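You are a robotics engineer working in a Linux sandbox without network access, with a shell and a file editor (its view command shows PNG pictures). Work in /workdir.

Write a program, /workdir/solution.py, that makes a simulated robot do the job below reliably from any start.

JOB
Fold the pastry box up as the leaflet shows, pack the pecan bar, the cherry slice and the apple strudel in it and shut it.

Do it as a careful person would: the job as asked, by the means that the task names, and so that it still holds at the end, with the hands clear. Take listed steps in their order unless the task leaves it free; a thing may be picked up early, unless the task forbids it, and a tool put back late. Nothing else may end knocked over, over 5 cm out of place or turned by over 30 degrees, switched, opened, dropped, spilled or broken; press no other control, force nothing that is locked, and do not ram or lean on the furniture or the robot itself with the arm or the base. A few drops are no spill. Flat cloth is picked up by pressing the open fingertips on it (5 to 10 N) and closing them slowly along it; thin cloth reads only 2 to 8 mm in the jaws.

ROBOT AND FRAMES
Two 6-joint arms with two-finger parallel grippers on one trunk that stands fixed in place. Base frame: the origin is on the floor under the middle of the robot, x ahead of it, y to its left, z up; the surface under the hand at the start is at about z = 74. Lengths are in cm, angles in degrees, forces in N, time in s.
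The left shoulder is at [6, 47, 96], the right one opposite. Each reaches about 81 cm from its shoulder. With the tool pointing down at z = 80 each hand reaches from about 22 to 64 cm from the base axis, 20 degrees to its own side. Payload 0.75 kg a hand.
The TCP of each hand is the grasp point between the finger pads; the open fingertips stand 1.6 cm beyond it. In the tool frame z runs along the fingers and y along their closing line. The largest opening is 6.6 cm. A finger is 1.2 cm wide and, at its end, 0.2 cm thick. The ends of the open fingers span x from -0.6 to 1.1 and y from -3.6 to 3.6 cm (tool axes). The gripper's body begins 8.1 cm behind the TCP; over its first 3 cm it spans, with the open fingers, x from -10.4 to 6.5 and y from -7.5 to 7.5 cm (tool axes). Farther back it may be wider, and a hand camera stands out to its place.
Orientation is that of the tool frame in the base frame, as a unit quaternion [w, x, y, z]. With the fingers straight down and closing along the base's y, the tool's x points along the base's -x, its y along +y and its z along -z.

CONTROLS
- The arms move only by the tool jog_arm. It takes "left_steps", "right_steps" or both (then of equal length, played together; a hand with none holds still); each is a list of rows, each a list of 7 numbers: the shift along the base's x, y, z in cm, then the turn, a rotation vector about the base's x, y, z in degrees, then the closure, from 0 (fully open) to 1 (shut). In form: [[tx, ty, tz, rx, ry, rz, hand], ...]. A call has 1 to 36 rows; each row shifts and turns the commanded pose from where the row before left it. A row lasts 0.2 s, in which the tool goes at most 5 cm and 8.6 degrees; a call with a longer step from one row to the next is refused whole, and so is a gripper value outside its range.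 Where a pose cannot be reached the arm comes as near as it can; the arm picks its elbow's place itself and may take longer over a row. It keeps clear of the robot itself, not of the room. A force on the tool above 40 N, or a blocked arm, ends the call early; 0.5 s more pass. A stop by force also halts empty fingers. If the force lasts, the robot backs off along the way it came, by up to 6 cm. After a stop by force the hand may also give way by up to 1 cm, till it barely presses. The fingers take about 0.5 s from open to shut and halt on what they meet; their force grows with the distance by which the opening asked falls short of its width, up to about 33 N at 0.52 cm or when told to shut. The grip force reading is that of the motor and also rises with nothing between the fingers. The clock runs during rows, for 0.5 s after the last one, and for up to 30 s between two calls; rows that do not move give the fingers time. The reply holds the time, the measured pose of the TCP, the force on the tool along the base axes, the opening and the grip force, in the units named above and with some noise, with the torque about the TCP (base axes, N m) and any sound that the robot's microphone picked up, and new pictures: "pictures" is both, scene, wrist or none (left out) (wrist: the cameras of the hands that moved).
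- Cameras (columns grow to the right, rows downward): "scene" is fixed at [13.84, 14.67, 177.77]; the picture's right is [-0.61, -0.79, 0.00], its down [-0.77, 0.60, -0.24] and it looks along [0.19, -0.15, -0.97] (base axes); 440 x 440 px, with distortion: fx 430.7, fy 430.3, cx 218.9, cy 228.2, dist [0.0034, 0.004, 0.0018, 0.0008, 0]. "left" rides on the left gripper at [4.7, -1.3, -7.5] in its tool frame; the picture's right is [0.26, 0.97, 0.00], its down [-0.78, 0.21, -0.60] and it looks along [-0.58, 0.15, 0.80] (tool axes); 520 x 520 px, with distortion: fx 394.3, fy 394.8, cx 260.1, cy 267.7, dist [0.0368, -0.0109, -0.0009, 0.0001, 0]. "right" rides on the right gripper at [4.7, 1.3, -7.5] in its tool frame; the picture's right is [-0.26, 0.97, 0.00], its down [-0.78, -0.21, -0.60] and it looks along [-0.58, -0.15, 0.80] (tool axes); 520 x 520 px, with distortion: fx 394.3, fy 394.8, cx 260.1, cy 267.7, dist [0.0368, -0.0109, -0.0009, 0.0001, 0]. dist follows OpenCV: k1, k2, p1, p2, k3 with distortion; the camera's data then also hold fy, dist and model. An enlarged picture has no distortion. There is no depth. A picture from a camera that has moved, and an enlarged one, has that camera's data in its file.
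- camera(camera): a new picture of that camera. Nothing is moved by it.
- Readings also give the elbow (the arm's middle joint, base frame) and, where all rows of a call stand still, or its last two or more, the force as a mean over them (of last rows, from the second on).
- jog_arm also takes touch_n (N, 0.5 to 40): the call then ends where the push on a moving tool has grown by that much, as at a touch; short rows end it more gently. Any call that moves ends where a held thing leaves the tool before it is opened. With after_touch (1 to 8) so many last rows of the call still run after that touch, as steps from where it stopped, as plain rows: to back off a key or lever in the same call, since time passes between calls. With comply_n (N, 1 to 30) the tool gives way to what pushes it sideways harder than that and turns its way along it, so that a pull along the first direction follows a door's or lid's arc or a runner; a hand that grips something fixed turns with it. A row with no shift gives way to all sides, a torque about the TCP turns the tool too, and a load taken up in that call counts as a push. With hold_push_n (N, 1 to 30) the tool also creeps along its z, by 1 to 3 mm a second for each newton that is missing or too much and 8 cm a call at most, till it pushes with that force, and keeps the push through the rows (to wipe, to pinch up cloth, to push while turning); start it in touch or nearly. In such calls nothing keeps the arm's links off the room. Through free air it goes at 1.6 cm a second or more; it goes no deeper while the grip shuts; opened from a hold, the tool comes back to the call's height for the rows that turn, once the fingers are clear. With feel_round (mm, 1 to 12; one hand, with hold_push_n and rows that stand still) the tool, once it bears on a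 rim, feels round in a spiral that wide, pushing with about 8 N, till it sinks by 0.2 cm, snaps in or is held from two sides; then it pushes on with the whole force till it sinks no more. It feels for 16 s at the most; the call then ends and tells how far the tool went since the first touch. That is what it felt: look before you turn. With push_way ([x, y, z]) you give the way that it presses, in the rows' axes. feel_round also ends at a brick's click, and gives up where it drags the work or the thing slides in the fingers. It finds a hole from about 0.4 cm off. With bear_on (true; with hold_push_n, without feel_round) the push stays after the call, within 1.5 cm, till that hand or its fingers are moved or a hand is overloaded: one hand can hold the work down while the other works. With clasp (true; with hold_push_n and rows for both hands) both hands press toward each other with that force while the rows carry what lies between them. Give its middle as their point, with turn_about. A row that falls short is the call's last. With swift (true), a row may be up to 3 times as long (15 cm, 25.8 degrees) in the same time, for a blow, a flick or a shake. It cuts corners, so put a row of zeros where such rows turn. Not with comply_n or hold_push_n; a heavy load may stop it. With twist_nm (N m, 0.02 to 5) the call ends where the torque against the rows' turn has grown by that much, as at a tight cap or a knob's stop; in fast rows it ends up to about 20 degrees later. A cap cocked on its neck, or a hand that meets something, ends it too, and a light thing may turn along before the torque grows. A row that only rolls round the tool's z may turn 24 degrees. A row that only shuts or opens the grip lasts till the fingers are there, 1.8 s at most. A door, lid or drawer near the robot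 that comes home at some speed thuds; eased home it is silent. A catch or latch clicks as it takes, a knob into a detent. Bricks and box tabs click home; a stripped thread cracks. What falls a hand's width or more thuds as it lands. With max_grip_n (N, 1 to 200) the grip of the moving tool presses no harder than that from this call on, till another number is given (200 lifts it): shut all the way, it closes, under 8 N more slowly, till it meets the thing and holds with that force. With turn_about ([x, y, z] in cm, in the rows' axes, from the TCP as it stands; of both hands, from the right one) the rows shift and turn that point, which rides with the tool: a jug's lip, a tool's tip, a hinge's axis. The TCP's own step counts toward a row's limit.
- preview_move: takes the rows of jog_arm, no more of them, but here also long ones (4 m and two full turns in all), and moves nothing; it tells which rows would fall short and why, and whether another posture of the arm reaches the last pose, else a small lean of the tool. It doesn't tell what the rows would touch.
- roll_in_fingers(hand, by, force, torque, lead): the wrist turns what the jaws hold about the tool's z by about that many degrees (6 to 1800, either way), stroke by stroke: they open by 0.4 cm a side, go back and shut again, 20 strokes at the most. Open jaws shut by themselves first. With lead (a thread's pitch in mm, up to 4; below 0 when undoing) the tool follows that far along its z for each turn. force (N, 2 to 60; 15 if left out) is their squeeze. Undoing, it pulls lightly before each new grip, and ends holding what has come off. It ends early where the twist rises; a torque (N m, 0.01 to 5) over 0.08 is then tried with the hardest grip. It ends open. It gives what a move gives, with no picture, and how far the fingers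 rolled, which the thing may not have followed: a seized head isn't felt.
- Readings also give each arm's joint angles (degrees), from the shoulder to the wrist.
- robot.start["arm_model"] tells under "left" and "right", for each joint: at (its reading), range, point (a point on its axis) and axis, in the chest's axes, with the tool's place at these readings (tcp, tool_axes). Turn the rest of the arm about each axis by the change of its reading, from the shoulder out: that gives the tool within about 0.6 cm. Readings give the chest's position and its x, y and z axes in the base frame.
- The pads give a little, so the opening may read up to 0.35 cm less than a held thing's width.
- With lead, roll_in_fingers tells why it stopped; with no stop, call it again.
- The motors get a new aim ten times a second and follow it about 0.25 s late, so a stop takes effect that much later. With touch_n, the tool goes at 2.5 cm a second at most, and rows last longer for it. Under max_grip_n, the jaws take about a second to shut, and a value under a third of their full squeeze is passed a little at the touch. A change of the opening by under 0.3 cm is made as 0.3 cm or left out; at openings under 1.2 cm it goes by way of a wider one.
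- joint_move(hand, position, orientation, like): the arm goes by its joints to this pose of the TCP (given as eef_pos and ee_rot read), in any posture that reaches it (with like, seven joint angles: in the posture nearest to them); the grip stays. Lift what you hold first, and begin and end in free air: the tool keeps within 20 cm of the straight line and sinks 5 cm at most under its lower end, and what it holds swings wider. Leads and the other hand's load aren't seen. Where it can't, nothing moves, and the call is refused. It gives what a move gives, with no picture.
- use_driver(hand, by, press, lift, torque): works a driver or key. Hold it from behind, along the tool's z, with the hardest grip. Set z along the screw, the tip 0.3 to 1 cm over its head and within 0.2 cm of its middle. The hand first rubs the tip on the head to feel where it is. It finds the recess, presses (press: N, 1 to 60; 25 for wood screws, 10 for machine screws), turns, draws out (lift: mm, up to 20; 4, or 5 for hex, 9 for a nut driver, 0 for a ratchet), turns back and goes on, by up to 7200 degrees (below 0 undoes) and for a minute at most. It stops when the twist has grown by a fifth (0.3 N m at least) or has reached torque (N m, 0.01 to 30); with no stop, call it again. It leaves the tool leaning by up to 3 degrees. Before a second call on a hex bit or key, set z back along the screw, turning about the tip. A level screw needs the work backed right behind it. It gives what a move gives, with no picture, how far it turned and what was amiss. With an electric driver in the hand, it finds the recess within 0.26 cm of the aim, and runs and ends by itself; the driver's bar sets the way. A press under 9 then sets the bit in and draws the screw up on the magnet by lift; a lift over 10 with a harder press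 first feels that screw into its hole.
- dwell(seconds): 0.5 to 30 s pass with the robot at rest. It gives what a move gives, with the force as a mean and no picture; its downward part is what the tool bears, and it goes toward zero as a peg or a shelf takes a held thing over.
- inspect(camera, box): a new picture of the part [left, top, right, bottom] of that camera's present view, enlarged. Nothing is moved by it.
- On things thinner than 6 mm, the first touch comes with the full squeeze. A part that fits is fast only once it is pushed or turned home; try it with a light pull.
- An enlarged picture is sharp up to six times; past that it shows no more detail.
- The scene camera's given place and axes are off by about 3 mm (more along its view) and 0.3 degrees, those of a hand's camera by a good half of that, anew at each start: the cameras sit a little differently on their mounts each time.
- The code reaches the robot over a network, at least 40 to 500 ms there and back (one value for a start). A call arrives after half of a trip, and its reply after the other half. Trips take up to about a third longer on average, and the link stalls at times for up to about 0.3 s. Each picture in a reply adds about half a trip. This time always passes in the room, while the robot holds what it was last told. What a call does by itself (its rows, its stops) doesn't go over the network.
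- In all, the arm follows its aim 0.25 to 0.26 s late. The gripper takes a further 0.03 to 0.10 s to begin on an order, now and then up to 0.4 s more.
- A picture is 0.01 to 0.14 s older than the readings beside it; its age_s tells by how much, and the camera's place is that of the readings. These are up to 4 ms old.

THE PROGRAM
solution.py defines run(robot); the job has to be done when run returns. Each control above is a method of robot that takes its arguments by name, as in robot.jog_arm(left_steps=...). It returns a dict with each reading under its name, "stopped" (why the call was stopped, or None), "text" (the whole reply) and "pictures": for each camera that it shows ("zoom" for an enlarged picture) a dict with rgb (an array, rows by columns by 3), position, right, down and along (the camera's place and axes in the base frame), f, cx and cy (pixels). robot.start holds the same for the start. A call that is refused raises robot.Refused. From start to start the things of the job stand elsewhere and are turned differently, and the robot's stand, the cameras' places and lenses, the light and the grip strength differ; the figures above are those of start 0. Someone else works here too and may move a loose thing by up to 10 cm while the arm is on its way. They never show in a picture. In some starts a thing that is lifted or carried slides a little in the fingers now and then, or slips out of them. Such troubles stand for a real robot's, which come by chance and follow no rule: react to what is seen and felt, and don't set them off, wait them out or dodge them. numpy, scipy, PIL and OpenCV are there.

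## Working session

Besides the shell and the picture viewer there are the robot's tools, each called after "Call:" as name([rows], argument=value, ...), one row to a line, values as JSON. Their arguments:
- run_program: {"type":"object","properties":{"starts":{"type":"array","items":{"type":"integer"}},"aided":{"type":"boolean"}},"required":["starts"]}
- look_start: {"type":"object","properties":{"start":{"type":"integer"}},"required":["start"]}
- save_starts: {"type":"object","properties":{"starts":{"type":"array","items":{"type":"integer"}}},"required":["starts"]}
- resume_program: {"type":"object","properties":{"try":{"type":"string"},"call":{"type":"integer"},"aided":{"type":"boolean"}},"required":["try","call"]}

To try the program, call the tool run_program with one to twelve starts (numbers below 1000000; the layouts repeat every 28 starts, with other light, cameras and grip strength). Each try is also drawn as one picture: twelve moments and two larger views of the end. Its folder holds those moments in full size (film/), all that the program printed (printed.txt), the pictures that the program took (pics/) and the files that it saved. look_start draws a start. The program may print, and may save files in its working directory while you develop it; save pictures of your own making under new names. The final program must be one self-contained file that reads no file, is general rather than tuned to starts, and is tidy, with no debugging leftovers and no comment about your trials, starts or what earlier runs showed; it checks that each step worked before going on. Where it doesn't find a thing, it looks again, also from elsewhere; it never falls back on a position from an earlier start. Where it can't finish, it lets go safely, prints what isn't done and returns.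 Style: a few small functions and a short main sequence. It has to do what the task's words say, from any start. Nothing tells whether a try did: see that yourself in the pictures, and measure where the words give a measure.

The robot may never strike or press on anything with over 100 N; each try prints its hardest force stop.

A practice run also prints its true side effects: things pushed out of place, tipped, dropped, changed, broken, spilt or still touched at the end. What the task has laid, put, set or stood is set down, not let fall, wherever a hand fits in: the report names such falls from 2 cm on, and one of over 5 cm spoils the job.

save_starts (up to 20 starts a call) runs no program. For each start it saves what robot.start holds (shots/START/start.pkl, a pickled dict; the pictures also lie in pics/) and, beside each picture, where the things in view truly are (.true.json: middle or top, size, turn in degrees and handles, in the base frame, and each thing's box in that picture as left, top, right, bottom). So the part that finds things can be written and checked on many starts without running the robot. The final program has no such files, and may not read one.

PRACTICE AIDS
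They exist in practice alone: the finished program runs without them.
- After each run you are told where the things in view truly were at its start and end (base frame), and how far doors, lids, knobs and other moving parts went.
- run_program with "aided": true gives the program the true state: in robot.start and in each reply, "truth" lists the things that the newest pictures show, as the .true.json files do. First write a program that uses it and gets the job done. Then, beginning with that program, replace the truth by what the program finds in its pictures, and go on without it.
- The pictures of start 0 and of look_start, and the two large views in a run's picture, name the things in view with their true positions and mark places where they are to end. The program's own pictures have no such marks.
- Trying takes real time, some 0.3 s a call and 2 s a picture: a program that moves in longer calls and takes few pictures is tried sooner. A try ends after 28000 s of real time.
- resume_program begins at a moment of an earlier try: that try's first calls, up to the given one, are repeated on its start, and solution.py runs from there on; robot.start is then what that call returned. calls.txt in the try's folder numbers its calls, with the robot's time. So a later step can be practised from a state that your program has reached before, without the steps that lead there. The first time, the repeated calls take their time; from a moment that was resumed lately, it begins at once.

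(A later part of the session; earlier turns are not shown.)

```bash
cd /workdir; cat runs/110*/log.txt | cut -c1-170 | grep -vE '^[0-9]+[lr] [^ ]* [^ ]* [^ ]* [^ ]* *$'
```

```text
353r 3.5,-17.0,1.7 e0.5,-0.3,-0.4 F-1,-4,-3 w0.27/0  top=3.5 inner=48.2 left=70.1 LFE=95.0 LBE=95.0 right=73.4 RFE=94.4 RBE=94.8 @39.1,14.6,-10 
354r 3.5,-15.4,2.9 e0.5,-0.2,-0.3 F-4,-10,4 w0.27/0  front=2.8 top=8.5 inner=62.9 
355r 3.5,-13.8,2.8 e0.5,-0.4,-0.4 F-4,-12,4 w0.25/0  top=10.8 inner=90.1 
356r 2.6,-17.0,2.5 e-0.4,0.1,-0.7 F6,9,-6 w0.29/0  inner=47.7 
357r 2.6,-19.0,6.2 e-0.3,0.1,-0.7 F3,8,-5 w0.29/0  inner=44.5 
361   look30 q=0.52 287 [219, 287, 285, 284] step [ 0.1 -0.   0.8  0.3 -0.1  0. ] err [ 0.  -0.1 -0.2] front=-0±1(1) inner=47±2(44) left=75±1(70)
370r 3.3,-16.0,2.0 e0.3,0.1,0.2 F-1,-4,-2 w0.36/0  top=3.3 inner=59.0 
371r 2.8,-7.8,7.3 e-0.2,0.4,1.0 F-5,-11,2 w0.38/0  front=7.2 inner=44.6 
376   look31 q=0.53 285 [246, 285, 285, 285] step [ 0.  -0.1  0.1  0.   0.   0. ] err [ 0.  -0.1 -0.1] front=5±1(7) top=2±5(0) inner=46±4(45) left=75±1(70)
384r 3.1,-15.5,1.7 e0.1,0.3,0.1 F-2,-4,-2 w0.36/0  front=10.7 top=2.6 inner=54.5 
385r 3.0,-7.9,7.2 e0.0,0.3,0.8 F-5,-12,3 w0.34/0  front=62.0 top=7.2 inner=73.7 
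386r 2.7,-15.8,7.6 e-0.3,-0.0,-0.2 F7,10,-4 w0.38/0  front=28.2 inner=44.9 
390   look32 q=0.57 300 [201, 296, 297, 297] step [ 0. -0. -0. -0. -0. -0.] err [ 0.  -0.1 -0.1] top=4±5(1) inner=36±4(45) left=74±1(70)
==== lifted call 390 t=887.9 front=28.2 inner=44.9 left=70.1 LFE=95.0 LBE=95.0 right=73.4 RFE=94.4 RBE=94.7 @39.1,14.6,-10
398l -8.6,3.1,3.1 e0.6,0.1,0.3 F4,-3,6 w0.34/15  front=27.7 left=81.0 @39.6,14.5,-10 
399l -8.8,3.1,3.6 e0.3,0.1,0.3 F6,-5,-5 w0.23/16  left=87.3 @38.9,14.7,-10 z74.4 tilt1 
400l -8.2,-3.0,3.6 e0.4,0.0,0.3 F-5,6,2 w0.23/15   @39.1,10.0,0 z74.4 tilt1 
401l -8.2,-3.0,3.6 e0.4,0.1,0.3 F-0,2,-1 w4.03/0  left=70.9 
406   look33 q=0.65 241 [241, 240, 241, 240] step [ 0.1 -0.   0.4  0.4  0.1 -0. ] err [-0.1  0.1  0.4] top=5±4(1) inner=36±4(45)
==== placed call 406 t=924.9 front=27.5 inner=44.8 left=70.9 LFE=94.9 LBE=94.9 right=73.4 RFE=94.2 RBE=94.7 @39.1,10.0,0
418   look34 q=0.58 257 [257, 255, 255, 255] step [-0.1 -0.1 -0.2  0.  -0.  -0. ] err [-0.   0.2  0.4] top=6±4(1) inner=36±4(45)
423r 3.4,-8.7,6.3 e0.4,-0.3,0.4 F-8,-11,6 w4.90/0  front=47.2 top=9.6 inner=90.3 
424r 3.5,-8.0,6.1 e0.5,-0.0,1.8 F-13,-15,28 w4.81/0  front=52.4 top=10.6 inner=101.2 left=72.6 LFE=105.4 right=74.4 RFE=101.9 
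425r 2.7,-13.2,6.3 e-0.3,0.0,-0.3 F9,7,-5 w5.83/0  front=28.4 inner=55.9 left=70.9 LFE=95.0 right=74.0 RFE=88.7 
434   look35 q=0.55 236 [174, 173, 181, 180] step [-0.   0.1  0.4  0.2 -0.1 -0. ] err [ 0.1  0.  -0.3] front=33±2(28) top=23±11(2) inner=62±9(56) left=69±1(71) RFE=95±0(8
444   look36 q=0.46 203 [202, 203, 203, 202] step [-0.2  0.  -0.   0.  -0.  -0. ] err [ 0.   0.1 -0.3] front=33±2(28) top=26±10(1) inner=61±9(56) RFE=95±0(89)
450r 3.8,-7.9,5.6 e0.8,-0.9,-0.1 F-6,-10,2 w6.59/0  front=66.9 @39.3,10.1,2 
451r 4.0,-9.4,3.4 e1.0,-1.6,-1.1 F-8,-13,8 w4.39/10  front=46.4 inner=95.0 
452r 4.0,-9.7,2.6 e1.1,-2.0,-1.9 F-4,-8,9 w4.35/9  front=37.4 top=6.8 inner=103.8 RFE=85.6 
453r 4.4,-9.6,2.3 e1.4,-1.7,-0.2 F-11,-18,14 w4.29/25  front=36.5 inner=107.5 RFE=84.9 
454r 3.9,-9.4,0.9 e0.9,-0.9,-0.6 F-5,-12,4 w1.50/3  front=63.0 inner=51.4 right=71.8 RFE=79.1 
456r 3.5,-8.7,1.3 e0.5,-0.2,-0.3 F10,10,8 w0.53/19  front=78.6 inner=25.7 right=68.8 RFE=84.8 
   room every row is in reach
   room every row is in reach
   room every row is in reach
   room every row is in reach
   room every row is in reach
   room every row is in reach
   room every row is in reach
   gaps [0 0 0 0 0 0 0]
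468r 3.4,-8.7,1.3 e0.5,-0.2,-0.3 F6,6,8 w0.57/9  front=78.5 inner=25.8 
469l -6.8,-8.8,6.4 e-0.6,-0.4,0.0 F-7,8,6 w0.02/0  front=76.9 inner=17.6 RFE=84.1 
470l -6.4,-8.5,6.1 e-0.2,-0.0,-0.2 F-3,-11,-5 w0.02/0  front=77.5 inner=18.6 RFE=84.4 
471l -6.3,-8.4,6.1 e-0.1,0.1,-0.2 F-6,4,-4 w0.00/0  inner=20.3 
472l -6.2,-8.6,6.3 e-0.0,-0.1,0.0 F-5,4,-4 w0.00/0  inner=17.7 z74.3 tilt1 
473l -4.5,-7.9,5.5 e1.7,0.6,0.4 F-2,6,4 w0.06/0  front=78.7 inner=16.3 left=71.1 LFE=94.6 RFE=85.0 
474l -4.3,-7.6,5.3 e1.9,0.8,0.2 F-1,4,5 w0.02/0  inner=17.9 left=74.0 LFE=97.6 
475l -3.9,-7.1,4.8 e2.4,1.3,-0.3 F3,-1,7 w0.00/0  inner=20.0 left=80.9 LFE=103.4 
476l -3.4,-6.2,4.0 e2.8,2.2,-1.1 F4,-2,12 w0.00/0  inner=22.6 left=92.2 LFE=115.8 
477l -3.5,-6.8,4.4 e2.7,1.5,-0.7 F2,3,-1 w0.02/0  inner=20.7 left=86.9 LFE=107.6 
478l -4.4,-7.7,7.7 e1.7,0.7,0.1 F1,-4,-7 w0.06/0  inner=19.2 left=70.9 LFE=95.1 
479l -4.4,-8.0,6.6 e1.8,0.8,0.3 F-3,9,4 w0.08/0  inner=11.5 
481l -6.1,-8.5,6.1 e0.1,0.3,-0.2 F2,-2,1 w0.08/1  inner=4.1 
482l -6.2,-8.6,6.1 e0.0,0.3,-0.2 F2,0,-6 w0.06/0  inner=3.8 
484l -6.0,-9.0,5.8 e0.2,-0.2,0.7 F-3,11,7 w0.10/1  front=77.3 inner=5.3 RFE=84.5 
485l -6.0,-9.0,5.6 e0.2,-0.1,0.5 F-1,10,8 w0.11/1  front=76.9 inner=5.8 
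486l -6.3,-8.9,4.8 e-0.1,-0.0,-0.3 F-0,6,6 w0.06/0  front=77.9 inner=4.7 left=71.3 LFE=104.6 RFE=84.8 
487l -6.4,-8.7,4.4 e-0.2,0.1,-0.7 F0,4,13 w0.00/0  front=78.5 left=73.2 LFE=114.6 
488l -6.4,-8.9,4.5 e-0.2,-0.0,-0.6 F-1,4,-2 w0.02/0  front=79.0 inner=4.0 left=72.1 LFE=113.1 @38.9,9.8,4 
489l -6.6,-9.2,7.6 e-0.4,-0.3,-0.0 F1,-2,-6 w0.06/0  front=79.7 left=70.9 LFE=95.0 RFE=85.5 
490l -6.7,-8.9,6.7 e-0.5,-0.5,0.4 F-0,-1,4 w0.08/0  inner=4.6 
491l -6.6,-8.5,6.1 e-0.4,-0.1,-0.2 F-0,1,2 w0.08/0  inner=5.2 @38.9,10.0,2 
493l -6.0,-8.4,5.5 e0.2,-0.1,0.4 F-3,10,8 w0.04/0  front=79.0 left=72.5 LFE=92.4 
494l -5.9,-8.4,5.5 e0.2,-0.1,0.4 F-3,8,9 w0.02/0  left=73.4 LFE=92.0 
495l -5.3,-7.9,4.9 e0.9,0.4,-0.2 F2,3,9 w0.00/0  inner=4.8 left=82.9 LFE=98.8 
496l -4.9,-7.4,4.3 e1.4,0.9,-0.8 F4,1,12 w0.00/0  left=92.1 LFE=108.3 
497l -4.9,-7.7,4.6 e1.3,0.6,-0.6 F4,-2,-0 w0.00/0  left=89.7 LFE=102.9 
498l -6.1,-8.5,7.6 e0.1,-0.1,-0.0 F3,-4,-6 w0.08/0  left=70.9 LFE=95.1 
500l -5.9,-8.6,5.5 e0.3,-0.0,0.4 F-4,11,8 w0.06/0  front=78.7 inner=4.1 left=71.5 
501l -5.9,-8.6,5.5 e0.3,-0.0,0.4 F-3,7,9 w0.04/0  front=78.3 inner=4.5 LFE=94.2 
502l -5.3,-8.2,5.1 e0.9,0.3,-0.0 F2,5,9 w0.00/0  front=78.7 inner=3.9 left=79.6 LFE=99.3 
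503l -4.7,-7.6,4.4 e1.5,0.9,-0.7 F5,2,11 w0.00/0  front=79.3 inner=3.5 left=89.3 LFE=107.8 
504l -4.8,-7.7,4.5 e1.4,0.8,-0.6 F2,2,0 w0.00/0  front=79.8 left=88.1 LFE=107.1 
505l -6.2,-8.7,7.5 e-0.0,-0.1,-0.1 F1,-2,-6 w0.08/0  front=79.3 left=68.6 LFE=95.2 
506l -5.8,-8.9,6.7 e0.4,0.1,0.4 F-3,7,8 w0.08/0  front=77.8 inner=4.7 RFE=84.7 
510l -6.0,-8.9,5.4 e0.2,0.1,0.3 F-1,9,13 w0.02/0  front=76.8 inner=5.8 left=70.3 RFE=84.3 @38.7,10.0,4 
512l -6.4,-8.7,4.4 e-0.2,0.3,-0.7 F1,6,10 w0.00/0  front=77.2 inner=5.5 left=73.4 LFE=112.5 
513l -6.4,-8.7,4.4 e-0.2,0.3,-0.7 F-0,6,2 w0.00/0  LFE=112.9 
514l -7.2,-9.1,6.7 e-1.0,-0.0,-0.9 F1,-0,-6 w0.08/0  front=77.6 inner=5.0 left=70.9 LFE=95.4 
515l -7.1,-8.5,5.9 e-0.9,-0.5,-0.4 F1,-4,0 w0.08/0  front=77.9 inner=4.6 LFE=95.0 
518l -6.1,-8.2,5.5 e0.1,-0.2,0.4 F-2,8,5 w0.04/0  left=71.8 
519l -5.9,-8.2,5.4 e0.3,-0.2,0.3 F-0,5,5 w0.02/0  left=73.7 LFE=94.3 
520l -5.4,-7.6,4.9 e0.8,0.4,-0.2 F3,2,8 w0.00/0  left=82.9 LFE=103.5 
521l -5.0,-6.9,4.3 e1.2,1.0,-0.8 F5,-1,14 w0.00/0  left=92.2 LFE=113.7 
522l -5.1,-7.4,4.7 e1.1,0.6,-0.4 F3,-2,-1 w0.00/0  left=88.3 LFE=106.8 
523l -6.0,-8.1,7.8 e0.2,-0.1,0.2 F2,-5,-6 w0.08/0  left=70.9 LFE=95.2 
524l -11.8,-6.8,16.0 e0.1,0.0,0.1 F2,-8,-3 w0.08/0  inner=3.7 @38.8,10.2,2 
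531l 0.2,5.8,0.7 e0.2,-0.1,0.4 F-9,8,13 w0.10/1  front=79.2 
534r 3.0,-9.6,3.9 e-0.0,-0.0,-0.2 F2,3,-2 w6.42/0  front=45.2 inner=20.3 RFE=83.6 
536r 2.9,-9.8,9.8 e-0.1,-0.2,-0.3 F-0,1,-6 w6.44/1  front=55.2 inner=28.4 
537l 0.1,5.9,0.7 e0.1,-0.1,0.1 F-1,2,-1 w0.06/0  inner=29.1 
538l 0.0,5.8,9.6 e0.0,-0.2,0.0 F2,-3,-5 w0.08/0  front=52.1 
539l 0.0,5.8,12.6 e0.0,-0.2,0.1 F-0,-1,-6 w0.08/0   @38.8,10.7,2 
540l -9.3,24.1,26.4 e0.0,-0.0,0.0 F2,-1,-4 w0.08/0  front=51.0 
541r 3.1,-9.7,12.8 e0.1,-0.1,-0.0 F1,1,-6 w6.42/0  front=45.2 
543   look37 q=0.52 223 [85, 170, 185, 189] step [0.  0.1 2.  0.2 0.9 0. ] err [ 0.1 -0.  -0.3] front=44±2(45) top=7±10(0) inner=48±9(29) left=69±2(71) RFE=95±0(84)
550l 0.2,5.7,0.7 e0.2,-0.3,0.4 F-5,4,10 w0.08/0  front=44.9 
554   look38 q=0.44 193 [191, 191, 193, 192] step [-0.1 -0.   0.   0.1 -0.  -0. ] err [ 0.   0.1 -0.3] top=9±9(0) inner=46±8(29) RFE=95±0(84)
557r 3.0,-15.9,6.5 e0.0,-0.1,0.2 F-7,-6,5 w5.04/0  front=41.4 inner=37.1 
558r 3.1,-15.6,6.4 e0.1,0.2,0.1 F-8,-6,4 w5.04/0  front=39.0 inner=44.1 
559r 3.0,-15.8,6.3 e0.0,-0.0,0.0 F1,-1,3 w5.04/0  front=37.2 inner=44.6 
560r 3.0,-8.5,5.9 e0.0,-0.1,0.1 F-7,-8,4 w4.85/0  front=72.3 top=7.6 inner=71.8 
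561r 3.0,-7.4,5.0 e0.0,0.6,0.7 F-3,-0,15 w5.09/7  front=81.5 top=7.3 inner=76.3 LFE=96.4 right=70.1 RFE=97.7 
562r 3.0,-7.2,4.8 e0.0,0.7,0.5 F-4,-1,17 w5.13/8  front=82.2 inner=78.4 left=71.8 LFE=98.2 right=71.1 RFE=99.8 
563r 3.0,-7.3,4.6 e-0.0,0.7,0.3 F-1,2,17 w5.13/7  front=81.6 inner=81.4 left=73.1 right=72.5 RFE=100.2 
564r 3.0,-7.3,4.5 e0.0,0.7,0.2 F4,8,18 w5.11/7  front=80.9 inner=83.7 left=74.1 right=73.5 
565r 3.0,-7.3,4.3 e-0.0,0.7,-0.0 F-5,1,19 w5.15/8  front=80.6 inner=86.1 left=75.2 right=74.8 RFE=100.5 
566r 3.0,-7.4,4.2 e-0.0,0.6,-0.1 F1,5,19 w5.15/8  front=79.8 inner=88.6 left=76.4 LFE=98.0 right=76.0 RFE=100.2 
567r 2.9,-8.2,2.6 e-0.1,-0.2,-1.7 F2,7,15 w5.09/6  front=71.7 top=9.2 inner=113.1 left=90.5 LFE=89.5 right=91.2 RFE=92.9 
568r 2.9,-7.7,2.9 e-0.1,0.2,0.4 F-9,-11,16 w3.99/16  front=74.0 top=3.8 inner=118.4 left=90.8 LFE=92.5 right=91.6 RFE=95.3 
569r 3.1,-7.4,3.0 e0.0,1.1,1.5 F-7,-7,17 w3.78/21  front=81.6 inner=124.6 left=91.9 LFE=95.5 right=92.1 RFE=96.4 
570r 3.0,-7.3,3.0 e0.0,1.1,1.5 F-7,-7,18 w3.67/23  front=83.0 inner=125.5 
571r 3.0,-7.3,2.9 e0.0,1.1,1.4 F-3,-1,16 w3.63/22  front=83.6 inner=126.1 
572r 2.8,-12.2,5.7 e-0.2,0.0,-0.5 F9,9,-4 w6.02/0  front=47.1 inner=74.1 left=70.9 LFE=86.1 right=74.0 RFE=86.4 
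573r 2.9,-12.3,5.7 e-0.1,-0.1,-0.4 F8,6,-4 w6.02/0  front=46.8 
581   look39 q=0.60 208 [141, 139, 146, 138] step [-0.1  0.  -0.  -0.1 -0.1 -0. ] err [-0.   0.1 -0.3] front=42±2(47) top=22±10(1) inner=55±9(74) left=71±2(71) LFE=95±0(8
Traceback (most recent call last):
  File "solution.py", line 1791, in run
    try: main(cell)
         ~~~~^^^^^^
  File "solution.py", line 1808, in main
    fold_front(cell)
    ~~~~~~~~~~^^^^^^
  File "solution.py", line 1629, in fold_front
    lock_front(cell)
    ~~~~~~~~~~^^^^^^
  File "solution.py", line 1347, in lock_front
    raise Trouble('the tabs of the front wall do not lock')
<run_path>.Trouble: the tabs of the front wall do not lock

==== end call 581 t 1300.0 front=46.7 inner=74.1 left=70.9 LFE=86.1 LBE=94.7 right=74.0 RFE=86.4 RBE=94.4 @38.9,10.7,3
```

```bash
cd /workdir/dev; ls; wc -l src/*; diff -r src src_101 | head -150
```

```text
b.sh
dry.py
ds.py
ds2.py
e1.py
e10.py
e10_apple.pkl
e10_cherr.pkl
e11.pkl
e11.py
e12.py
e13.py
e13_0.pkl
e13_1.pkl
e14.py
e15.py
e16.py
e17.py
e18.py
e19.py
e2.py
e20.py
e21.py
e3.py
e4.py
e5.py
e6.py
e7.py
e8.pkl
e8.py
e9.py
ed.py
fin.py
final.py
final_101.py
k.py
kin.py
l.sh
last.sh
lay.py
lead.py
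lib0.py
lk.sh
m1.py
m2.py
mall.py
mk.sh
mont.py
mp.py
mtest.py
off.py
ortho.py
probe.py
pry.py
pry2.py
reach.py
reach2.py
rep.py
rep2.py
res.py
resume.py
s.sh
src
src_089
src_092
src_097
src_099
src_100
src_101
src_old
t.py
tools.py
vis.py
wings.py
  123 src/10_geo.py
  317 src/20_vis.py
   55 src/25_pastry.py
  263 src/30_arm.py
  212 src/40_fold.py
  152 src/50_crease.py
  225 src/60_walls.py
  111 src/70_pack.py
  114 src/75_lid.py
  148 src/78_main.py
   75 src/90_dev.py
 1795 total
diff -r src/60_walls.py src_101/60_walls.py
53,54c53,54
< # Angles of the front, its top and its inner wall; for the roll also the hand's tilt and Y of the finger behind the wall.
< LIFT = ((20, 11, 50), (45, 10, 48), (66, 9, 46), (77, 12, 60))
---
> # Angles of the front, its top and its inner wall; the hand's tilt; Y of the finger behind the wall.
> LIFT = ((20, 11, 50, 32, -19), (45, 10, 48, 30, -17), (66, 9, 46, 30, -14), (77, 12, 60, 30, -11))
60,81c60
< def front_poses(arm, box, stations):
<     """The poses for these places of the leading fingertip, each with the hand's tilt and its opening."""
<     X, Y, _ = box.R.T
< 
<     def poses(upright):
<         lead = fingertip(np.sign(upright[:, 1] @ Y), 1) * [0, 1, 0]
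<         return [(*put(fingertip() + opening * lead, tip, rv(tilt * X) @ upright), opening)
<                 for tip, tilt, opening in stations]
<     return poses(easiest(arm, [leaning(arm, box.p, Y, -X, aside) for aside in range(0, 28, 2)], poses, 8))
< 
< 
< def lift_poses(arm, box, height):
<     """The shut fingers go under the inner wall's edge and carry it up; the steeper it is, the lower they take it."""
<     low, rest = box.point([3, -18.4, 0], 'inner') * [1, 1, 0] + (TABLE + height) * UP, box.angles['inner']
<     tips = [low + ahead * box.R[:, 1] + up * UP for ahead, up in ((-1.3, 6), (-1.3, 0), (-0.3, 0), (1.1, 1.3))]
<     for front, top, inner in LIFT:
<         bent = box.bent({'front': front, 'top': top, 'inner': max(inner, rest + 16)})
<         tips.append(bent.point([3, -17.6 + 1.7 * ramp(rest, 20, 54), 0], 'inner'))
<     return front_poses(arm, box, [(tip, 32, 0.3) for tip in tips])
< 
< 
< def roll_poses(arm, box):
---
> def roll_poses(arm, box, stages, height=0.6):
85,87c64,68
<     Y, stages, least = box.R[:, 1], ROLL, min(75, 1.6 * box.angles['inner'] - 16)
<     stations = [(box.point([3, -17.6, -off], 'inner') + up * UP, 30, 5) for off, up in ((2.5, 4), (1.5, 0))]
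<     if box.angles['top'] + box.angles['inner'] > 72:
---
>     X, Y, _ = box.R.T
>     if box.angles['front'] < 20:
>         low = box.point([3, -18.4, 0], 'inner') * [1, 1, 0] + (TABLE + height) * UP
>         stations = [(low + ahead * Y + up * UP, 33, 0.3) for ahead, up in ((-1.3, 6), (-1.3, 0), (-0.3, 0), (1.1, 1.3))]
>     elif box.angles['top'] + box.angles['inner'] > 72:
90a72,73
>     else:
>         stations = [(box.point([3, -17.6, -off], 'inner') + up * UP, 30, 5) for off, up in ((2.5, 4), (1.5, 0))]
92c75
<         tip = box.bent({'front': front, 'top': top, 'inner': max(inner, least)}).point([3, -17.6, 0], 'inner')
---
>         tip = box.bent({'front': front, 'top': top, 'inner': inner}).point([3, -17.6, 0], 'inner')
94c77,82
<     return front_poses(arm, box, stations)
---
> 
>     def poses(upright):
>         lead = fingertip(np.sign(upright[:, 1] @ Y), 1) * [0, 1, 0]
>         return [(*put(fingertip() + opening * lead, tip, rv(tilt * X) @ upright), opening)
>                 for tip, tilt, opening in stations]
>     return poses(easiest(arm, [leaning(arm, box.p, Y, -X, aside) for aside in range(0, 28, 2)], poses, 8))
110c98
<         above, low, touching, lifting, *rising = lift_poses(arm, cell.box, height)
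---
>         above, low, touching, lifting, *rising = roll_poses(arm, cell.box, LIFT, height)
113c101
<         arm.follow([lifting], step=0.5, load=3 * cell.box.R[:, 1] + 2 * UP)
---
>         arm.follow([lifting], step=0.5, load=3 * cell.box.R[:, 1])
117c105
<         for name, angle, spread in (('front', 42, 10), ('top', 6, 5), ('inner', max(30, flat['inner']), 10)):
---
>         for name, angle, spread in (('front', 42, 10), ('top', 6, 5), ('inner', 35, 10)):
208c196
<         poses = roll_poses(arm, cell.box)
---
>         poses = roll_poses(arm, cell.box, ROLL)
```

```bash
cd /workdir/dev; cat src/60_walls.py
```

```text
# ---------------------------------------------------------------- the ears and the front wall
def fold_ear(cell, arm, name):
    """One finger sweeps the ear half way in; the other then pinches it flat against the side.

    Tells whether the fingers felt both layers."""
    sx, sy = np.sign(PANELS[name][3][0])
    out, end = sx * cell.box.R[:, 0], sy * cell.box.R[:, 1]
    corner = cell.at(8.4 * sx, 8.6 * sy, 0)

    def poses(R, stations):
        return [(*put(fingertip(), corner + (inner + outer) / 2 * out + beyond * end + z * UP, R), outer - inner)
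                for inner, outer, beyond, z in stations]
    sweep = [(x - 5.6, x, y, 1.2) for x, y in ((3, 3.7), (0.3, 3.7), (-1.4, 3.7), (-2.6, 2.9), (-3.4, 1.4), (-3.5, -0.6))]
    change = [(-8.8, -3.2, 4.2, 1.6), (-1.7, 3.9, 5.4, 2)]
    pinch = [(-1.7, 3.4, 2.6, 2), (-2.7, 2.4, 0.6, 2), (-2.7, 2.4, -1.2, 2), (-2.4, 1.1, -2.8, 2), (-0.6, 0.6, -2.8, 2)]
    choices = [rv(-aside * cell.box.R[:, 1]) @ leaning(arm, corner, out, end, tilt)
               for aside in (0, 4, 8, 12) for tilt in range(26, 44, 2)]
    R = easiest(arm, choices, lambda R: poses(R, sweep + change + pinch), 10)
    p = poses(R, sweep)[0][0]
    travel(arm, p + 6 * UP, R, height=TABLE + 9)
    arm.set_opening(5.6, 0, max_grip_n=SQUEEZE)
    arm.move(p + UP, R, step=1.5)
    arm.settle(0.25)
    arm.follow(poses(R, sweep), step=0.8, rest=1)
    arm.follow(poses(R, change), step=1.5)
    arm.follow(poses(R, pinch[:3]), step=0.8)
    arm.follow(poses(R, pinch[3:]), step=0.25)
    arm.set_opening(0, 4)
    doubled = 0.5 < arm.read('opening') < 1.2
    log('felt', name, arm.read('opening'))  #dev
    arm.follow(poses(R, [(-3, 1.4, -2.8, 2)]), step=0.25, rest=1)
    arm.follow(poses(R, [(-3.2, 2.4, 3, 2), (-3.2, 2.4, 4, 8)]), step=1.2)
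    cell.expect(name, 94, 3 if doubled else 12)
    cell.doubt(0.3, 1.5, **{PANELS[name][0]: 3})
    return doubled


def fold_ears(cell, arm, holder, end):
    """Folds both ears at one end in. The holder stays on the base."""
    y = 9 if end == 'back' else -9
    hold(cell, holder, arm, y)
    for name in (f'left {end} ear', f'right {end} ear'):
        for _ in range(3):
            if cell.box.angles[name] < 78:
                doubled = fold_ear(cell, arm, name)
                inspect(cell, arm, 0, y, maybe=[] if doubled else [{name: 10}, {name: 50}])
        if cell.box.angles[name] < 78:
            raise Trouble(f'the {name} does not stay in')


# Angles of the front, its top and its inner wall; for the roll also the hand's tilt and Y of the finger behind the wall.
LIFT = ((20, 11, 50), (45, 10, 48), (66, 9, 46), (77, 12, 60))
ROLL = ((60, 5, 22, 30, -16), (76, 6, 26, 30, -13), (84, 8, 38, 30, -11.3), (84, 10, 58, 30, -10.5),
        (83, 12, 84, 30, -10.1), (84, 22, 112, 25, -9.5), (88, 38, 124, 13, -9.2), (90, 58, 116, 4, -9.2))
ROLL_AGAIN = ((83, 12, 84, 30, -9.5), *ROLL[-3:])


def front_poses(arm, box, stations):
    """The poses for these places of the leading fingertip, each with the hand's tilt and its opening."""
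    X, Y, _ = box.R.T

    def poses(upright):
        lead = fingertip(np.sign(upright[:, 1] @ Y), 1) * [0, 1, 0]
        return [(*put(fingertip() + opening * lead, tip, rv(tilt * X) @ upright), opening)
                for tip, tilt, opening in stations]
    return poses(easiest(arm, [leaning(arm, box.p, Y, -X, aside) for aside in range(0, 28, 2)], poses, 8))


def lift_poses(arm, box, height):
    """The shut fingers go under the inner wall's edge and carry it up; the steeper it is, the lower they take it."""
    low, rest = box.point([3, -18.4, 0], 'inner') * [1, 1, 0] + (TABLE + height) * UP, box.angles['inner']
    tips = [low + ahead * box.R[:, 1] + up * UP for ahead, up in ((-1.3, 6), (-1.3, 0), (-0.3, 0), (1.1, 1.3))]
    for front, top, inner in LIFT:
        bent = box.bent({'front': front, 'top': top, 'inner': max(inner, rest + 16)})
        tips.append(bent.point([3, -17.6 + 1.7 * ramp(rest, 20, 54), 0], 'inner'))
    return front_poses(arm, box, [(tip, 32, 0.3) for tip in tips])


def roll_poses(arm, box):
    """Poses that bring the leading finger to the inner wall, then those that roll the wall over.

    A wall that was rolled before is raised by the finger behind it instead."""
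    Y, stages, least = box.R[:, 1], ROLL, min(75, 1.6 * box.angles['inner'] - 16)
    stations = [(box.point([3, -17.6, -off], 'inner') + up * UP, 30, 5) for off, up in ((2.5, 4), (1.5, 0))]
    if box.angles['top'] + box.angles['inner'] > 72:
        stages, rest = ROLL_AGAIN, box.angles['front']
        stations = [(box.bent({'front': front}).point([3, -12.3, 0], 'front') + (4.5 + ahead) * Y + (4.5 + up) * UP, 45, 6.4)
                    for front, ahead, up in ((rest, -2.3, 5), (rest, -2.3, 0), (rest, 0, 0), (max(rest, 66), 0, 0), (86, 0, 0))]
    for front, top, inner, tilt, behind in stages:
        tip = box.bent({'front': front, 'top': top, 'inner': max(inner, least)}).point([3, -17.6, 0], 'inner')
        stations.append((tip, tilt, np.clip(((tip - box.p) @ Y - behind) / cosd(tilt), 0.3, 6)))
    return front_poses(arm, box, stations)


def reach_front(arm, above, near):
    travel(arm, *above[:2], height=TABLE + 11)
    arm.set_opening(above[2], 1, max_grip_n=200)
    arm.follow([near], step=1)
    arm.settle(0.2)


def lift_front(cell):
    """Bends the front up by its inner wall, so that it stays about half way."""
    arm = cell.right
    if not cell.left.load.any():
        hold(cell, cell.left, arm, -9)
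    for height in (0.6, 0.35, 0.15):
        above, low, touching, lifting, *rising = lift_poses(arm, cell.box, height)
        reach_front(arm, above, low)
        arm.follow([touching], step=0.5)
        arm.follow([lifting], step=0.5, load=3 * cell.box.R[:, 1] + 2 * UP)
        arm.follow(rising, step=0.5, turn=2)
        arm.follow([rising[1], (rising[1][0] + 2 * UP - 4 * cell.box.R[:, 1], rising[1][1])], step=1, load=np.zeros(3))
        flat = dict(cell.box.angles)
        for name, angle, spread in (('front', 42, 10), ('top', 6, 5), ('inner', max(30, flat['inner']), 10)):
            cell.expect(name, angle, spread)
        cell.doubt(0.3, 1.5)
        inspect(cell, arm, 0, -11, 28, 25, maybe=[flat])
        if cell.box.angles['front'] >= 20:
            return
    raise Trouble('the front wall does not come up')


def roll_front(arm, poses):
    """Rolls the inner wall over the ears and pinches the double wall. Tells whether that came together."""
    above, near, *rising, flat, sloping, steep, upright = poses
    reach_front(arm, above, near)
    arm.follow(rising, step=0.5, turn=2)
    way = -UP - 0.2 * arm.cell.box.R[:, 1]
    arm.follow([flat], step=0.3, load=10 * way)
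    for force in np.minimum(30, np.arange(16, 66, 2)):
        if not 3.3 < arm.tip()[2] < 5.8 or not arm.follow([flat], rest=6, load=force * way):
            break
    if arm.tip()[2] > 3.5:
        return False
    for onward in ([sloping], [steep, upright], [upright]):  # the last for when the wall's snapping over stops the hand
        arm.follow(onward, step=0.3, turn=2, load=-8 * UP)
    arm.set_opening(0, 4)
    return 0.5 < arm.read('opening') < 1.3


def press_ridge(arm, point, R, force):
    """Pushes on the wall's top, ever harder, till it clicks. Tells whether the fingertips stayed on it."""
    clicks = arm.cell.clicks
    arm.move(*put(fingertip(), point + 1.2 * UP, R), step=1, rest=1)
    arm.settle()
    if np.linalg.norm(arm.tip() - arm.cell.in_box_frame(point)) > 2.5:
        return False
    arm.move(*put(fingertip(), point, R), step=0.3)
    for felt in (10, 18, 24, 27, 29, *[force] * 7):
        stayed = arm.move(*arm.goal(), rest=5, load=arm.firmer(felt)) and arm.tip()[2] > 4.45
        if arm.cell.clicks > clicks or not stayed:
            break
    lift_off(arm, 2.5)
    return stayed


def tab_axes(cell, aside, tilt):
    """Tool axes that lean over the left side, between the robot's body and the right hand."""
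    toward = cell.box.R @ [-sind(aside), cosd(aside), 0]
    return frame(-UP * cosd(tilt) - toward * sind(tilt), -toward)


def press_tabs(cell):
    """The left hand presses the wall's top till the tabs click into their slots."""
    arm, holder, clicks = cell.left, cell.right, cell.clicks
    ridge = cell.at(-6.2, holder.tip()[1] + 0.25, 5.1)
    choices = [tab_axes(cell, *lean) for lean in ((74, 41), (74, 38), (74, 35), (74, 32), (66, 36), (60, 33), (74, 44))]
    lift_off(arm, 7)
    arm.swing(*put(fingertip(), ridge + 2 * UP - 9 * choices[-1][:, 2], choices[-1]))
    gaps = [arm.shortfall([put(fingertip(), ridge + z * UP, R) for z in (1.5, 0)], -46 * UP) for R in choices]
    log('   gaps', np.round(gaps, 1))  #dev
    if min(gaps) > 7:
        return False
    R = choices[int(np.argmin(gaps))]
    for squeeze in (8, 2):
        if holder.read('grip_force') > 12:
            holder.set_opening(0, 3, max_grip_n=squeeze)
    for inward in (0, -0.3, 0.3, 0, -0.6, 0.6):
        if cell.clicks == clicks:
            press_ridge(arm, cell.at(-6.2, holder.tip()[1] + 0.25 + inward, 5.1), R, 31)
    arm.move(*put(fingertip(), ridge + 4 * UP - 9 * R[:, 2], R))
    return cell.clicks > clicks


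def press_home(cell):
    """The right hand lets the locked wall go and presses its top flat, the fingertips turned across it."""
    arm, ridge = cell.right, cell.at(3, cell.right.tip()[1] + 0.3, 5.1)
    arm.push(np.zeros(3))
    arm.set_opening(3)
    lift_off(arm, 7)
    park(cell.left)
    R = easiest(arm, [arm.goal()[1] @ Rz(turn) for turn in (90, -90)], lambda R: [put(fingertip(), ridge, R)])
    arm.swing(*put(fingertip(), ridge + 3 * UP, R))
    arm.set_opening(0.2, max_grip_n=SQUEEZE)
    for inward in (0, -0.3, 0.3):
        if press_ridge(arm, ridge + inward * cell.box.R[:, 1], R, 32):
            return


def lock_front(cell):
    """Rolls the front wall over the ears and locks its tabs."""
    arm = cell.right
    for _ in range(3):
        hold(cell, cell.left, arm, -9)
        poses = roll_poses(arm, cell.box)
        if roll_front(arm, poses) and press_tabs(cell):
            cell.mark('clicked')  #dev
            cell.doubt(0.6, 2)
            for name in ('front', 'top', 'inner', 'left', 'right', 'left front ear', 'right front ear'):
                cell.expect(name, 89, 1)
            return press_home(cell)
        if not cell.left.load.any():
            pin(cell, cell.left)
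        arm.follow(poses[-4:1:-1], step=0.5, turn=3, load=np.zeros(3), max_grip_n=200)
        lift_off(arm, 6)
        lift_off(cell.left)
        park(cell.left)
        cell.doubt(0.6, 2, left=4, right=4)
        for name, angle in (('front', 50), ('top', 25), ('inner', 65)):
            cell.expect(name, angle, 15)
        inspect(cell, arm, 0, -9, 28, 25, maybe=[{'front': 88, 'top': 30, 'inner': 110}])
    raise Trouble('the tabs of the front wall do not lock')
```

```bash
cd /workdir/dev; cat src/75_lid.py src/78_main.py
```

```text
# ---------------------------------------------------------------- the lid
AJAR = [{'back': back, 'lid': lid, 'right wing': 88 if lid > 60 else 65}
        for back, lid in ((0, 0), (16, 0), (35, 28), (52, 54), (88, 72), (90, 91))]
# The arguments of lid_pose: till the back wall stands, round the lid's edge, and till both wings are in.
UPRIGHT = ((8, 0, 20, 58), (16, 0, 12, 58), (40, 5, 11, 58), (52, 14, 10, 56), (60, 24, 9, 54), (66, 28, 5, 52),
           (72, 30, 3.5, 50), (80, 32, 3.5, 48))
ROUND = ((4, 45), (4, 43, 15, 11), (4, 41, 22, 19, 5.9), (4, 40, 24, 26, 5.1))
WINGS_IN = ((40, 4.2, 36, 24, 29, 5.1), (50, 4.5, 36, 24, 30, 5.1), (60, 5, 36, 23, 30, 5.1), (64, 6, 38, 14, 18, 5.8),
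            (68, 7.5, 42, 0, 0, 5), (74, 9, 45, 0, 0, 2))


def wing_pose(box, back=0.0):
    """The pose in which the fingers have the left wing at the angle at which it enters the box and rubs on its side."""
    X, Y, _ = box.R.T
    R = frame(-UP * cosd(40) - Y * sind(40), X)
    R = rv(0.85 * back * X) @ rv(-5 * Y) @ (R if R[2, 0] < 0 else R @ Rz(180))
    box = box.bent({'back': back, 'lid': back / 20, 'left wing': 85})
    return put(fingertip(), box.point([-9.4, 22.4, THICK / 2], 'left wing'), R)


def raise_lid(cell):
    """Bends the lid up by its left wing, so that a finger fits under it."""
    arm, (p, R) = cell.left, wing_pose(cell.box)
    travel(arm, p + 6 * UP, R, height=TABLE + 9)
    arm.set_opening(3.5, 0, max_grip_n=8)
    arm.move(p + 0.2 * UP, R, step=1)
    arm.settle(0.12, 4)
    arm.set_opening(0, 4)
    if not 0.1 < arm.read('opening') < 0.7:
        raise Trouble('the left wing is not between the fingers')
    arm.follow([wing_pose(cell.box, back) for back in np.linspace(8, 80, 10)], step=1, turn=3)
    arm.set_opening(4)
    lift_off(arm, 4)


def guard_pose(cell, opening):
    """The right hand's lower fingertip on the front wall; the upper one guides the flap in as it opens."""
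    point, Y = cell.at(0, -8.3, 5), cell.box.R[:, 1]
    R = leaning(cell.right, point, Y, -Y, 45)
    return put(fingertip(-np.sign(R[2, 1]), opening), point, R)


def hold_front(cell):
    """The right hand holds the box down by its front wall; the left one then looks at the lid."""
    for _ in range(3):
        p, R = guard_pose(cell, 0)
        press_on(cell.right, p + R @ fingertip(), R, 18)
        inspect(cell, cell.left, 0, 20, 36)
        x, y, z = cell.right.tip()
        if abs(x) < 1.5 and -8.85 < y < -7.6 and 4.4 < z < 5.8:
            return
        lift_off(cell.right)
    raise Trouble('the box cannot be held down')


def lid_pose(arm, back, lid, u, tilt, aside=0, roll=0, opening=OPEN):
    """One fingertip on the lid's outer face, u from its crease. Leaning aside and rolling take the other
    round the lid's edge to the right wing."""
    box = arm.cell.box.bent({'back': back, 'lid': lid})
    X, along = box.R[:, 0], box.frames()['lid'][0][:, 1]
    R = rv(-aside * along) @ rv(-tilt * X) @ leaning(arm, box.p, X, -X, 0) @ Rz(roll)
    return *put(fingertip(-np.sign(R[:, 1] @ X), opening), box.point([3.8, 13.4 + u, -0.35], 'lid'), R), opening


def way_to_wing(arm):
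    """The poses that lead behind the lid, push the back wall upright and take the right wing."""
    back, lid = arm.cell.box.angles['back'], arm.cell.box.angles['lid']
    if lid < 42:
        return [lid_pose(arm, *station) for station in UPRIGHT] + [lid_pose(arm, 91, 25, *hand) for hand in ROUND]
    return [lid_pose(arm, back, lid, *hand) for hand in ROUND] + [lid_pose(arm, 85, 40, 2.5, *ROUND[-1][1:])]


def push_lid(arm, lid, *hand):
    """Pushes the lid on to this angle, the harder the more the hand lags, and makes up for its giving way sideways."""
    p, R, opening = lid_pose(arm, 91, lid, *hand)
    X, inward = arm.cell.box.R[:, 0], arm.cell.box.R @ [0, -cosd(lid), -sind(lid)]
    for force in range(3, 16, 3):
        aside = np.clip((arm.pose()[0] - arm.goal()[0]) @ X - 0.6, 0, 1)
        arm.follow([(p - aside * X, R, opening)], step=0.5, turn=3, load=force * inward)
        if (p - arm.pose()[0]) @ inward < 0.5:
            return
    raise Trouble('the lid is stuck')


def shut_lid(cell):
    """The right hand holds the box; the left one pushes the lid over and holds the springy right wing in."""
    arm, guard, Y = cell.left, cell.right, cell.box.R[:, 1]
    hold_front(cell)
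    if cell.box.angles['back'] < 10:
        raise_lid(cell)
        cell.mark('raised')  #dev
    poses = way_to_wing(arm)
    travel(arm, poses[0][0] + 15 * UP + 3 * Y, poses[0][1], height=arm.goal()[0][2])
    arm.set_opening(OPEN, 0, max_grip_n=SQUEEZE)
    arm.follow(poses[:-3], step=1.2, turn=3)
    arm.follow(poses[-3:], step=0.5, turn=3, load=-3 * Y)
    for station in WINGS_IN:
        push_lid(arm, *station)
    guard.follow([(*guard_pose(cell, 1.2), 1.2)], step=0.2, rest=2)
    push_lid(arm, 82, 10.5, 45, 0, 0, 0.2)
    guard.push(np.zeros(3))
    guard.move(guard.goal()[0] + 8 * (UP - Y), guard.goal()[1])
    arm.follow([lid_pose(arm, 90, 90, 12, 45, 0, 0, 0.2)], step=0.3, rest=3, load=-10 * UP)
    lift_off(arm, 14)


def is_shut(cell):
    """Looks with each hand at how the lid stands."""
    for arm, y in ((cell.left, 8), (cell.right, 0)):
        park(arm.other())
        inspect(cell, arm, 0, y, 36, maybe=AJAR)
    return cell.box.angles['back'] > 83 and cell.box.angles['back'] + cell.box.angles['lid'] > 175


# ---------------------------------------------------------------- the job
def get_bearings(cell):
    """Finds the blank and the tray; seeing the blank from several sides shows each arm's errors."""
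    find_blank(cell)
    inspect(cell, cell.left, 0, 10, 30, -30)
    park(cell.left)
    inspect(cell, cell.right, 0, -5, 34)
    inspect(cell, cell.right, 0, -8, 24, 30)
    cell.tray = find_pastry(cell, 'cherry slice')
    park(cell.right)


def between_the_hands(cell):
    return clear_of_tray(cell, 21.5, [(39, y, -11) for y in np.arange(14.5, 22, 0.5)])


def within_lid_reach(cell):
    return clear_of_tray(cell, 11.5, [(41.2, y, 8 - 2 * y) for y in np.arange(4, 11, 0.5)])


def fold_sides(cell):
    """The blank is first slid to where the left hand reaches its left edge."""
    for _ in range(4):
        edge, pinch = cell.at(-12.9, 0, 0)[0], Pinch(cell, cell.left, 'left', 0, 4.5)
        shift = np.array([np.clip(edge, 28, 31) - edge, max(0, 15.5 - cell.box.p[1]), 0])
        if edge > 26 and pinch.room(pinch.side) > 8 or np.linalg.norm(shift) < 1 or pinch.angle > 70:
            break
        slide(cell, shift)
        inspect(cell, cell.left, 0, 0, 32)
    crease(cell, 'left', 0, 4.5, 134, 70)
    place_box(cell, between_the_hands(cell))
    crease(cell, 'right', 3, 4.5, 134, 70)


def fold_all_ears(cell):
    """The inner wall is raised a little first, while the hand that does it has room there."""
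    crease(cell, 'inner', 0, 5.0, 100, 12)
    place_box(cell, between_the_hands(cell))
    inspect(cell, cell.left, 0, 9)
    fold_ears(cell, cell.left, cell.right, 'back')
    lift_off(cell.right)
    park(cell.right)
    fold_ears(cell, cell.right, cell.left, 'front')


def fold_front(cell):
    if cell.box.angles['front'] < 20:
        lift_front(cell)
        cell.mark('lifted')  #dev
        park(cell.right)
        lift_off(cell.left)
    place_box(cell, clear_of_tray(cell, 12.5, [(38.6, y, 0) for y in np.arange(10, 15, 0.5)]))
    cell.mark('placed')  #dev
    if cell.box.angles['top'] < 78:
        lock_front(cell)
    park(cell.right)


def crease_lid(cell):
    """The flap and the left wing are to stand upright; the right wing is left springy, to hold the lid shut."""
    inspect(cell, cell.left, 0, 0)
    place_box(cell, within_lid_reach(cell), 10)
    crease(cell, 'flap', 0, 3.7, 170, 89)
    crease(cell, 'left wing', 23, 3.7, 152, 84)
    crease(cell, 'right wing', 23, 3.7, 116, 59)
    park(cell.left)


def pack_pastries(cell):
    inspect(cell, cell.right, 0, 0)
    for name in LANES:
        pack(cell, name)


def shut_box(cell):
    if not is_shut(cell):
        if cell.left.leeway(*way_to_wing(cell.left), *[lid_pose(cell.left, 91, *station) for station in WINGS_IN]) < 5:
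            park(cell.right)
            place_box(cell, within_lid_reach(cell), 10)
            park(cell.left)
        shut_lid(cell)
        cell.doubt(0.5, 2)
        for name in ('back', 'lid', 'flap', 'left wing', 'right wing'):
            cell.expect(name, 90, 5)
        if not is_shut(cell):
            raise Trouble('the lid does not stay shut')
    park(cell.right)


def any_of(*creases):
    return [{name: angle} for name in creases for angle in (5, 50, 90)]


# Each step, what it is for, and how the creases may stand after a trouble in it.
STEPS = ((get_bearings, 'finding the blank and the pastries', []),
         (fold_sides, 'folding the sides up', any_of('left', 'right')),
         (fold_all_ears, 'folding the ears in', any_of(*[name for name in CREASES if 'ear' in name])),
         (fold_front, 'locking the front wall', [{'front': 88, 'top': 30, 'inner': 110}, {'front': 50, 'top': 15, 'inner': 50}]),
         (crease_lid, "folding the lid's flap and wings", any_of('flap', 'left wing', 'right wing')),
         (pack_pastries, 'packing the pastries', []),
         (shut_box, 'shutting the lid', AJAR))


def let_go(cell):
    """Draws both hands back from the work, the one that holds it down last, and takes them aside."""
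    for arm in sorted((cell.left, cell.right), key=lambda arm: -arm.load[2]):
        with contextlib.suppress(Trouble):
            arm.push(np.zeros(3))
            arm.set_opening(min(OPEN, arm.read('opening') + 1.5))
            p, R = arm.goal()
            arm.move(*drawn_in(arm, p - 5 * R[:, 2], R), step=1)
        with contextlib.suppress(Trouble):
            park(arm)


def take_stock(cell, maybe):
    """Looks anew at where the box is and how its creases stand."""
    cell.doubt(1, 4, **{name.replace(' ', '_'): 8 for angles in maybe for name in angles})
    for arm in (cell.left, cell.right):
        inspect(cell, arm, 0, 4, 36, maybe=maybe)
        park(arm)


def attempt(cell, step, maybe):
    """Does a step, going at it again after a trouble. Gives the last trouble if it cannot be done."""
    trouble = None
    for _ in range(3):
        try:
            if trouble and cell.tray:
                take_stock(cell, maybe)
            return step(cell)
        except Trouble as error:
            trouble = error
            log('==== TROUBLE', cell.calls, error, traceback.format_exc()[-500:].replace('\n', '|'))  #dev
            let_go(cell)
    return trouble


def run(robot):
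    cell = Cell(robot)
    for i, (step, _, maybe) in enumerate(STEPS):
        trouble = attempt(cell, step, maybe)
        if trouble:
            print(f'Stopped, since {trouble}. Not done:', '; '.join(what for _, what, _ in STEPS[i:]) + '.')
            return
    print('The box is folded, packed and shut.')
```

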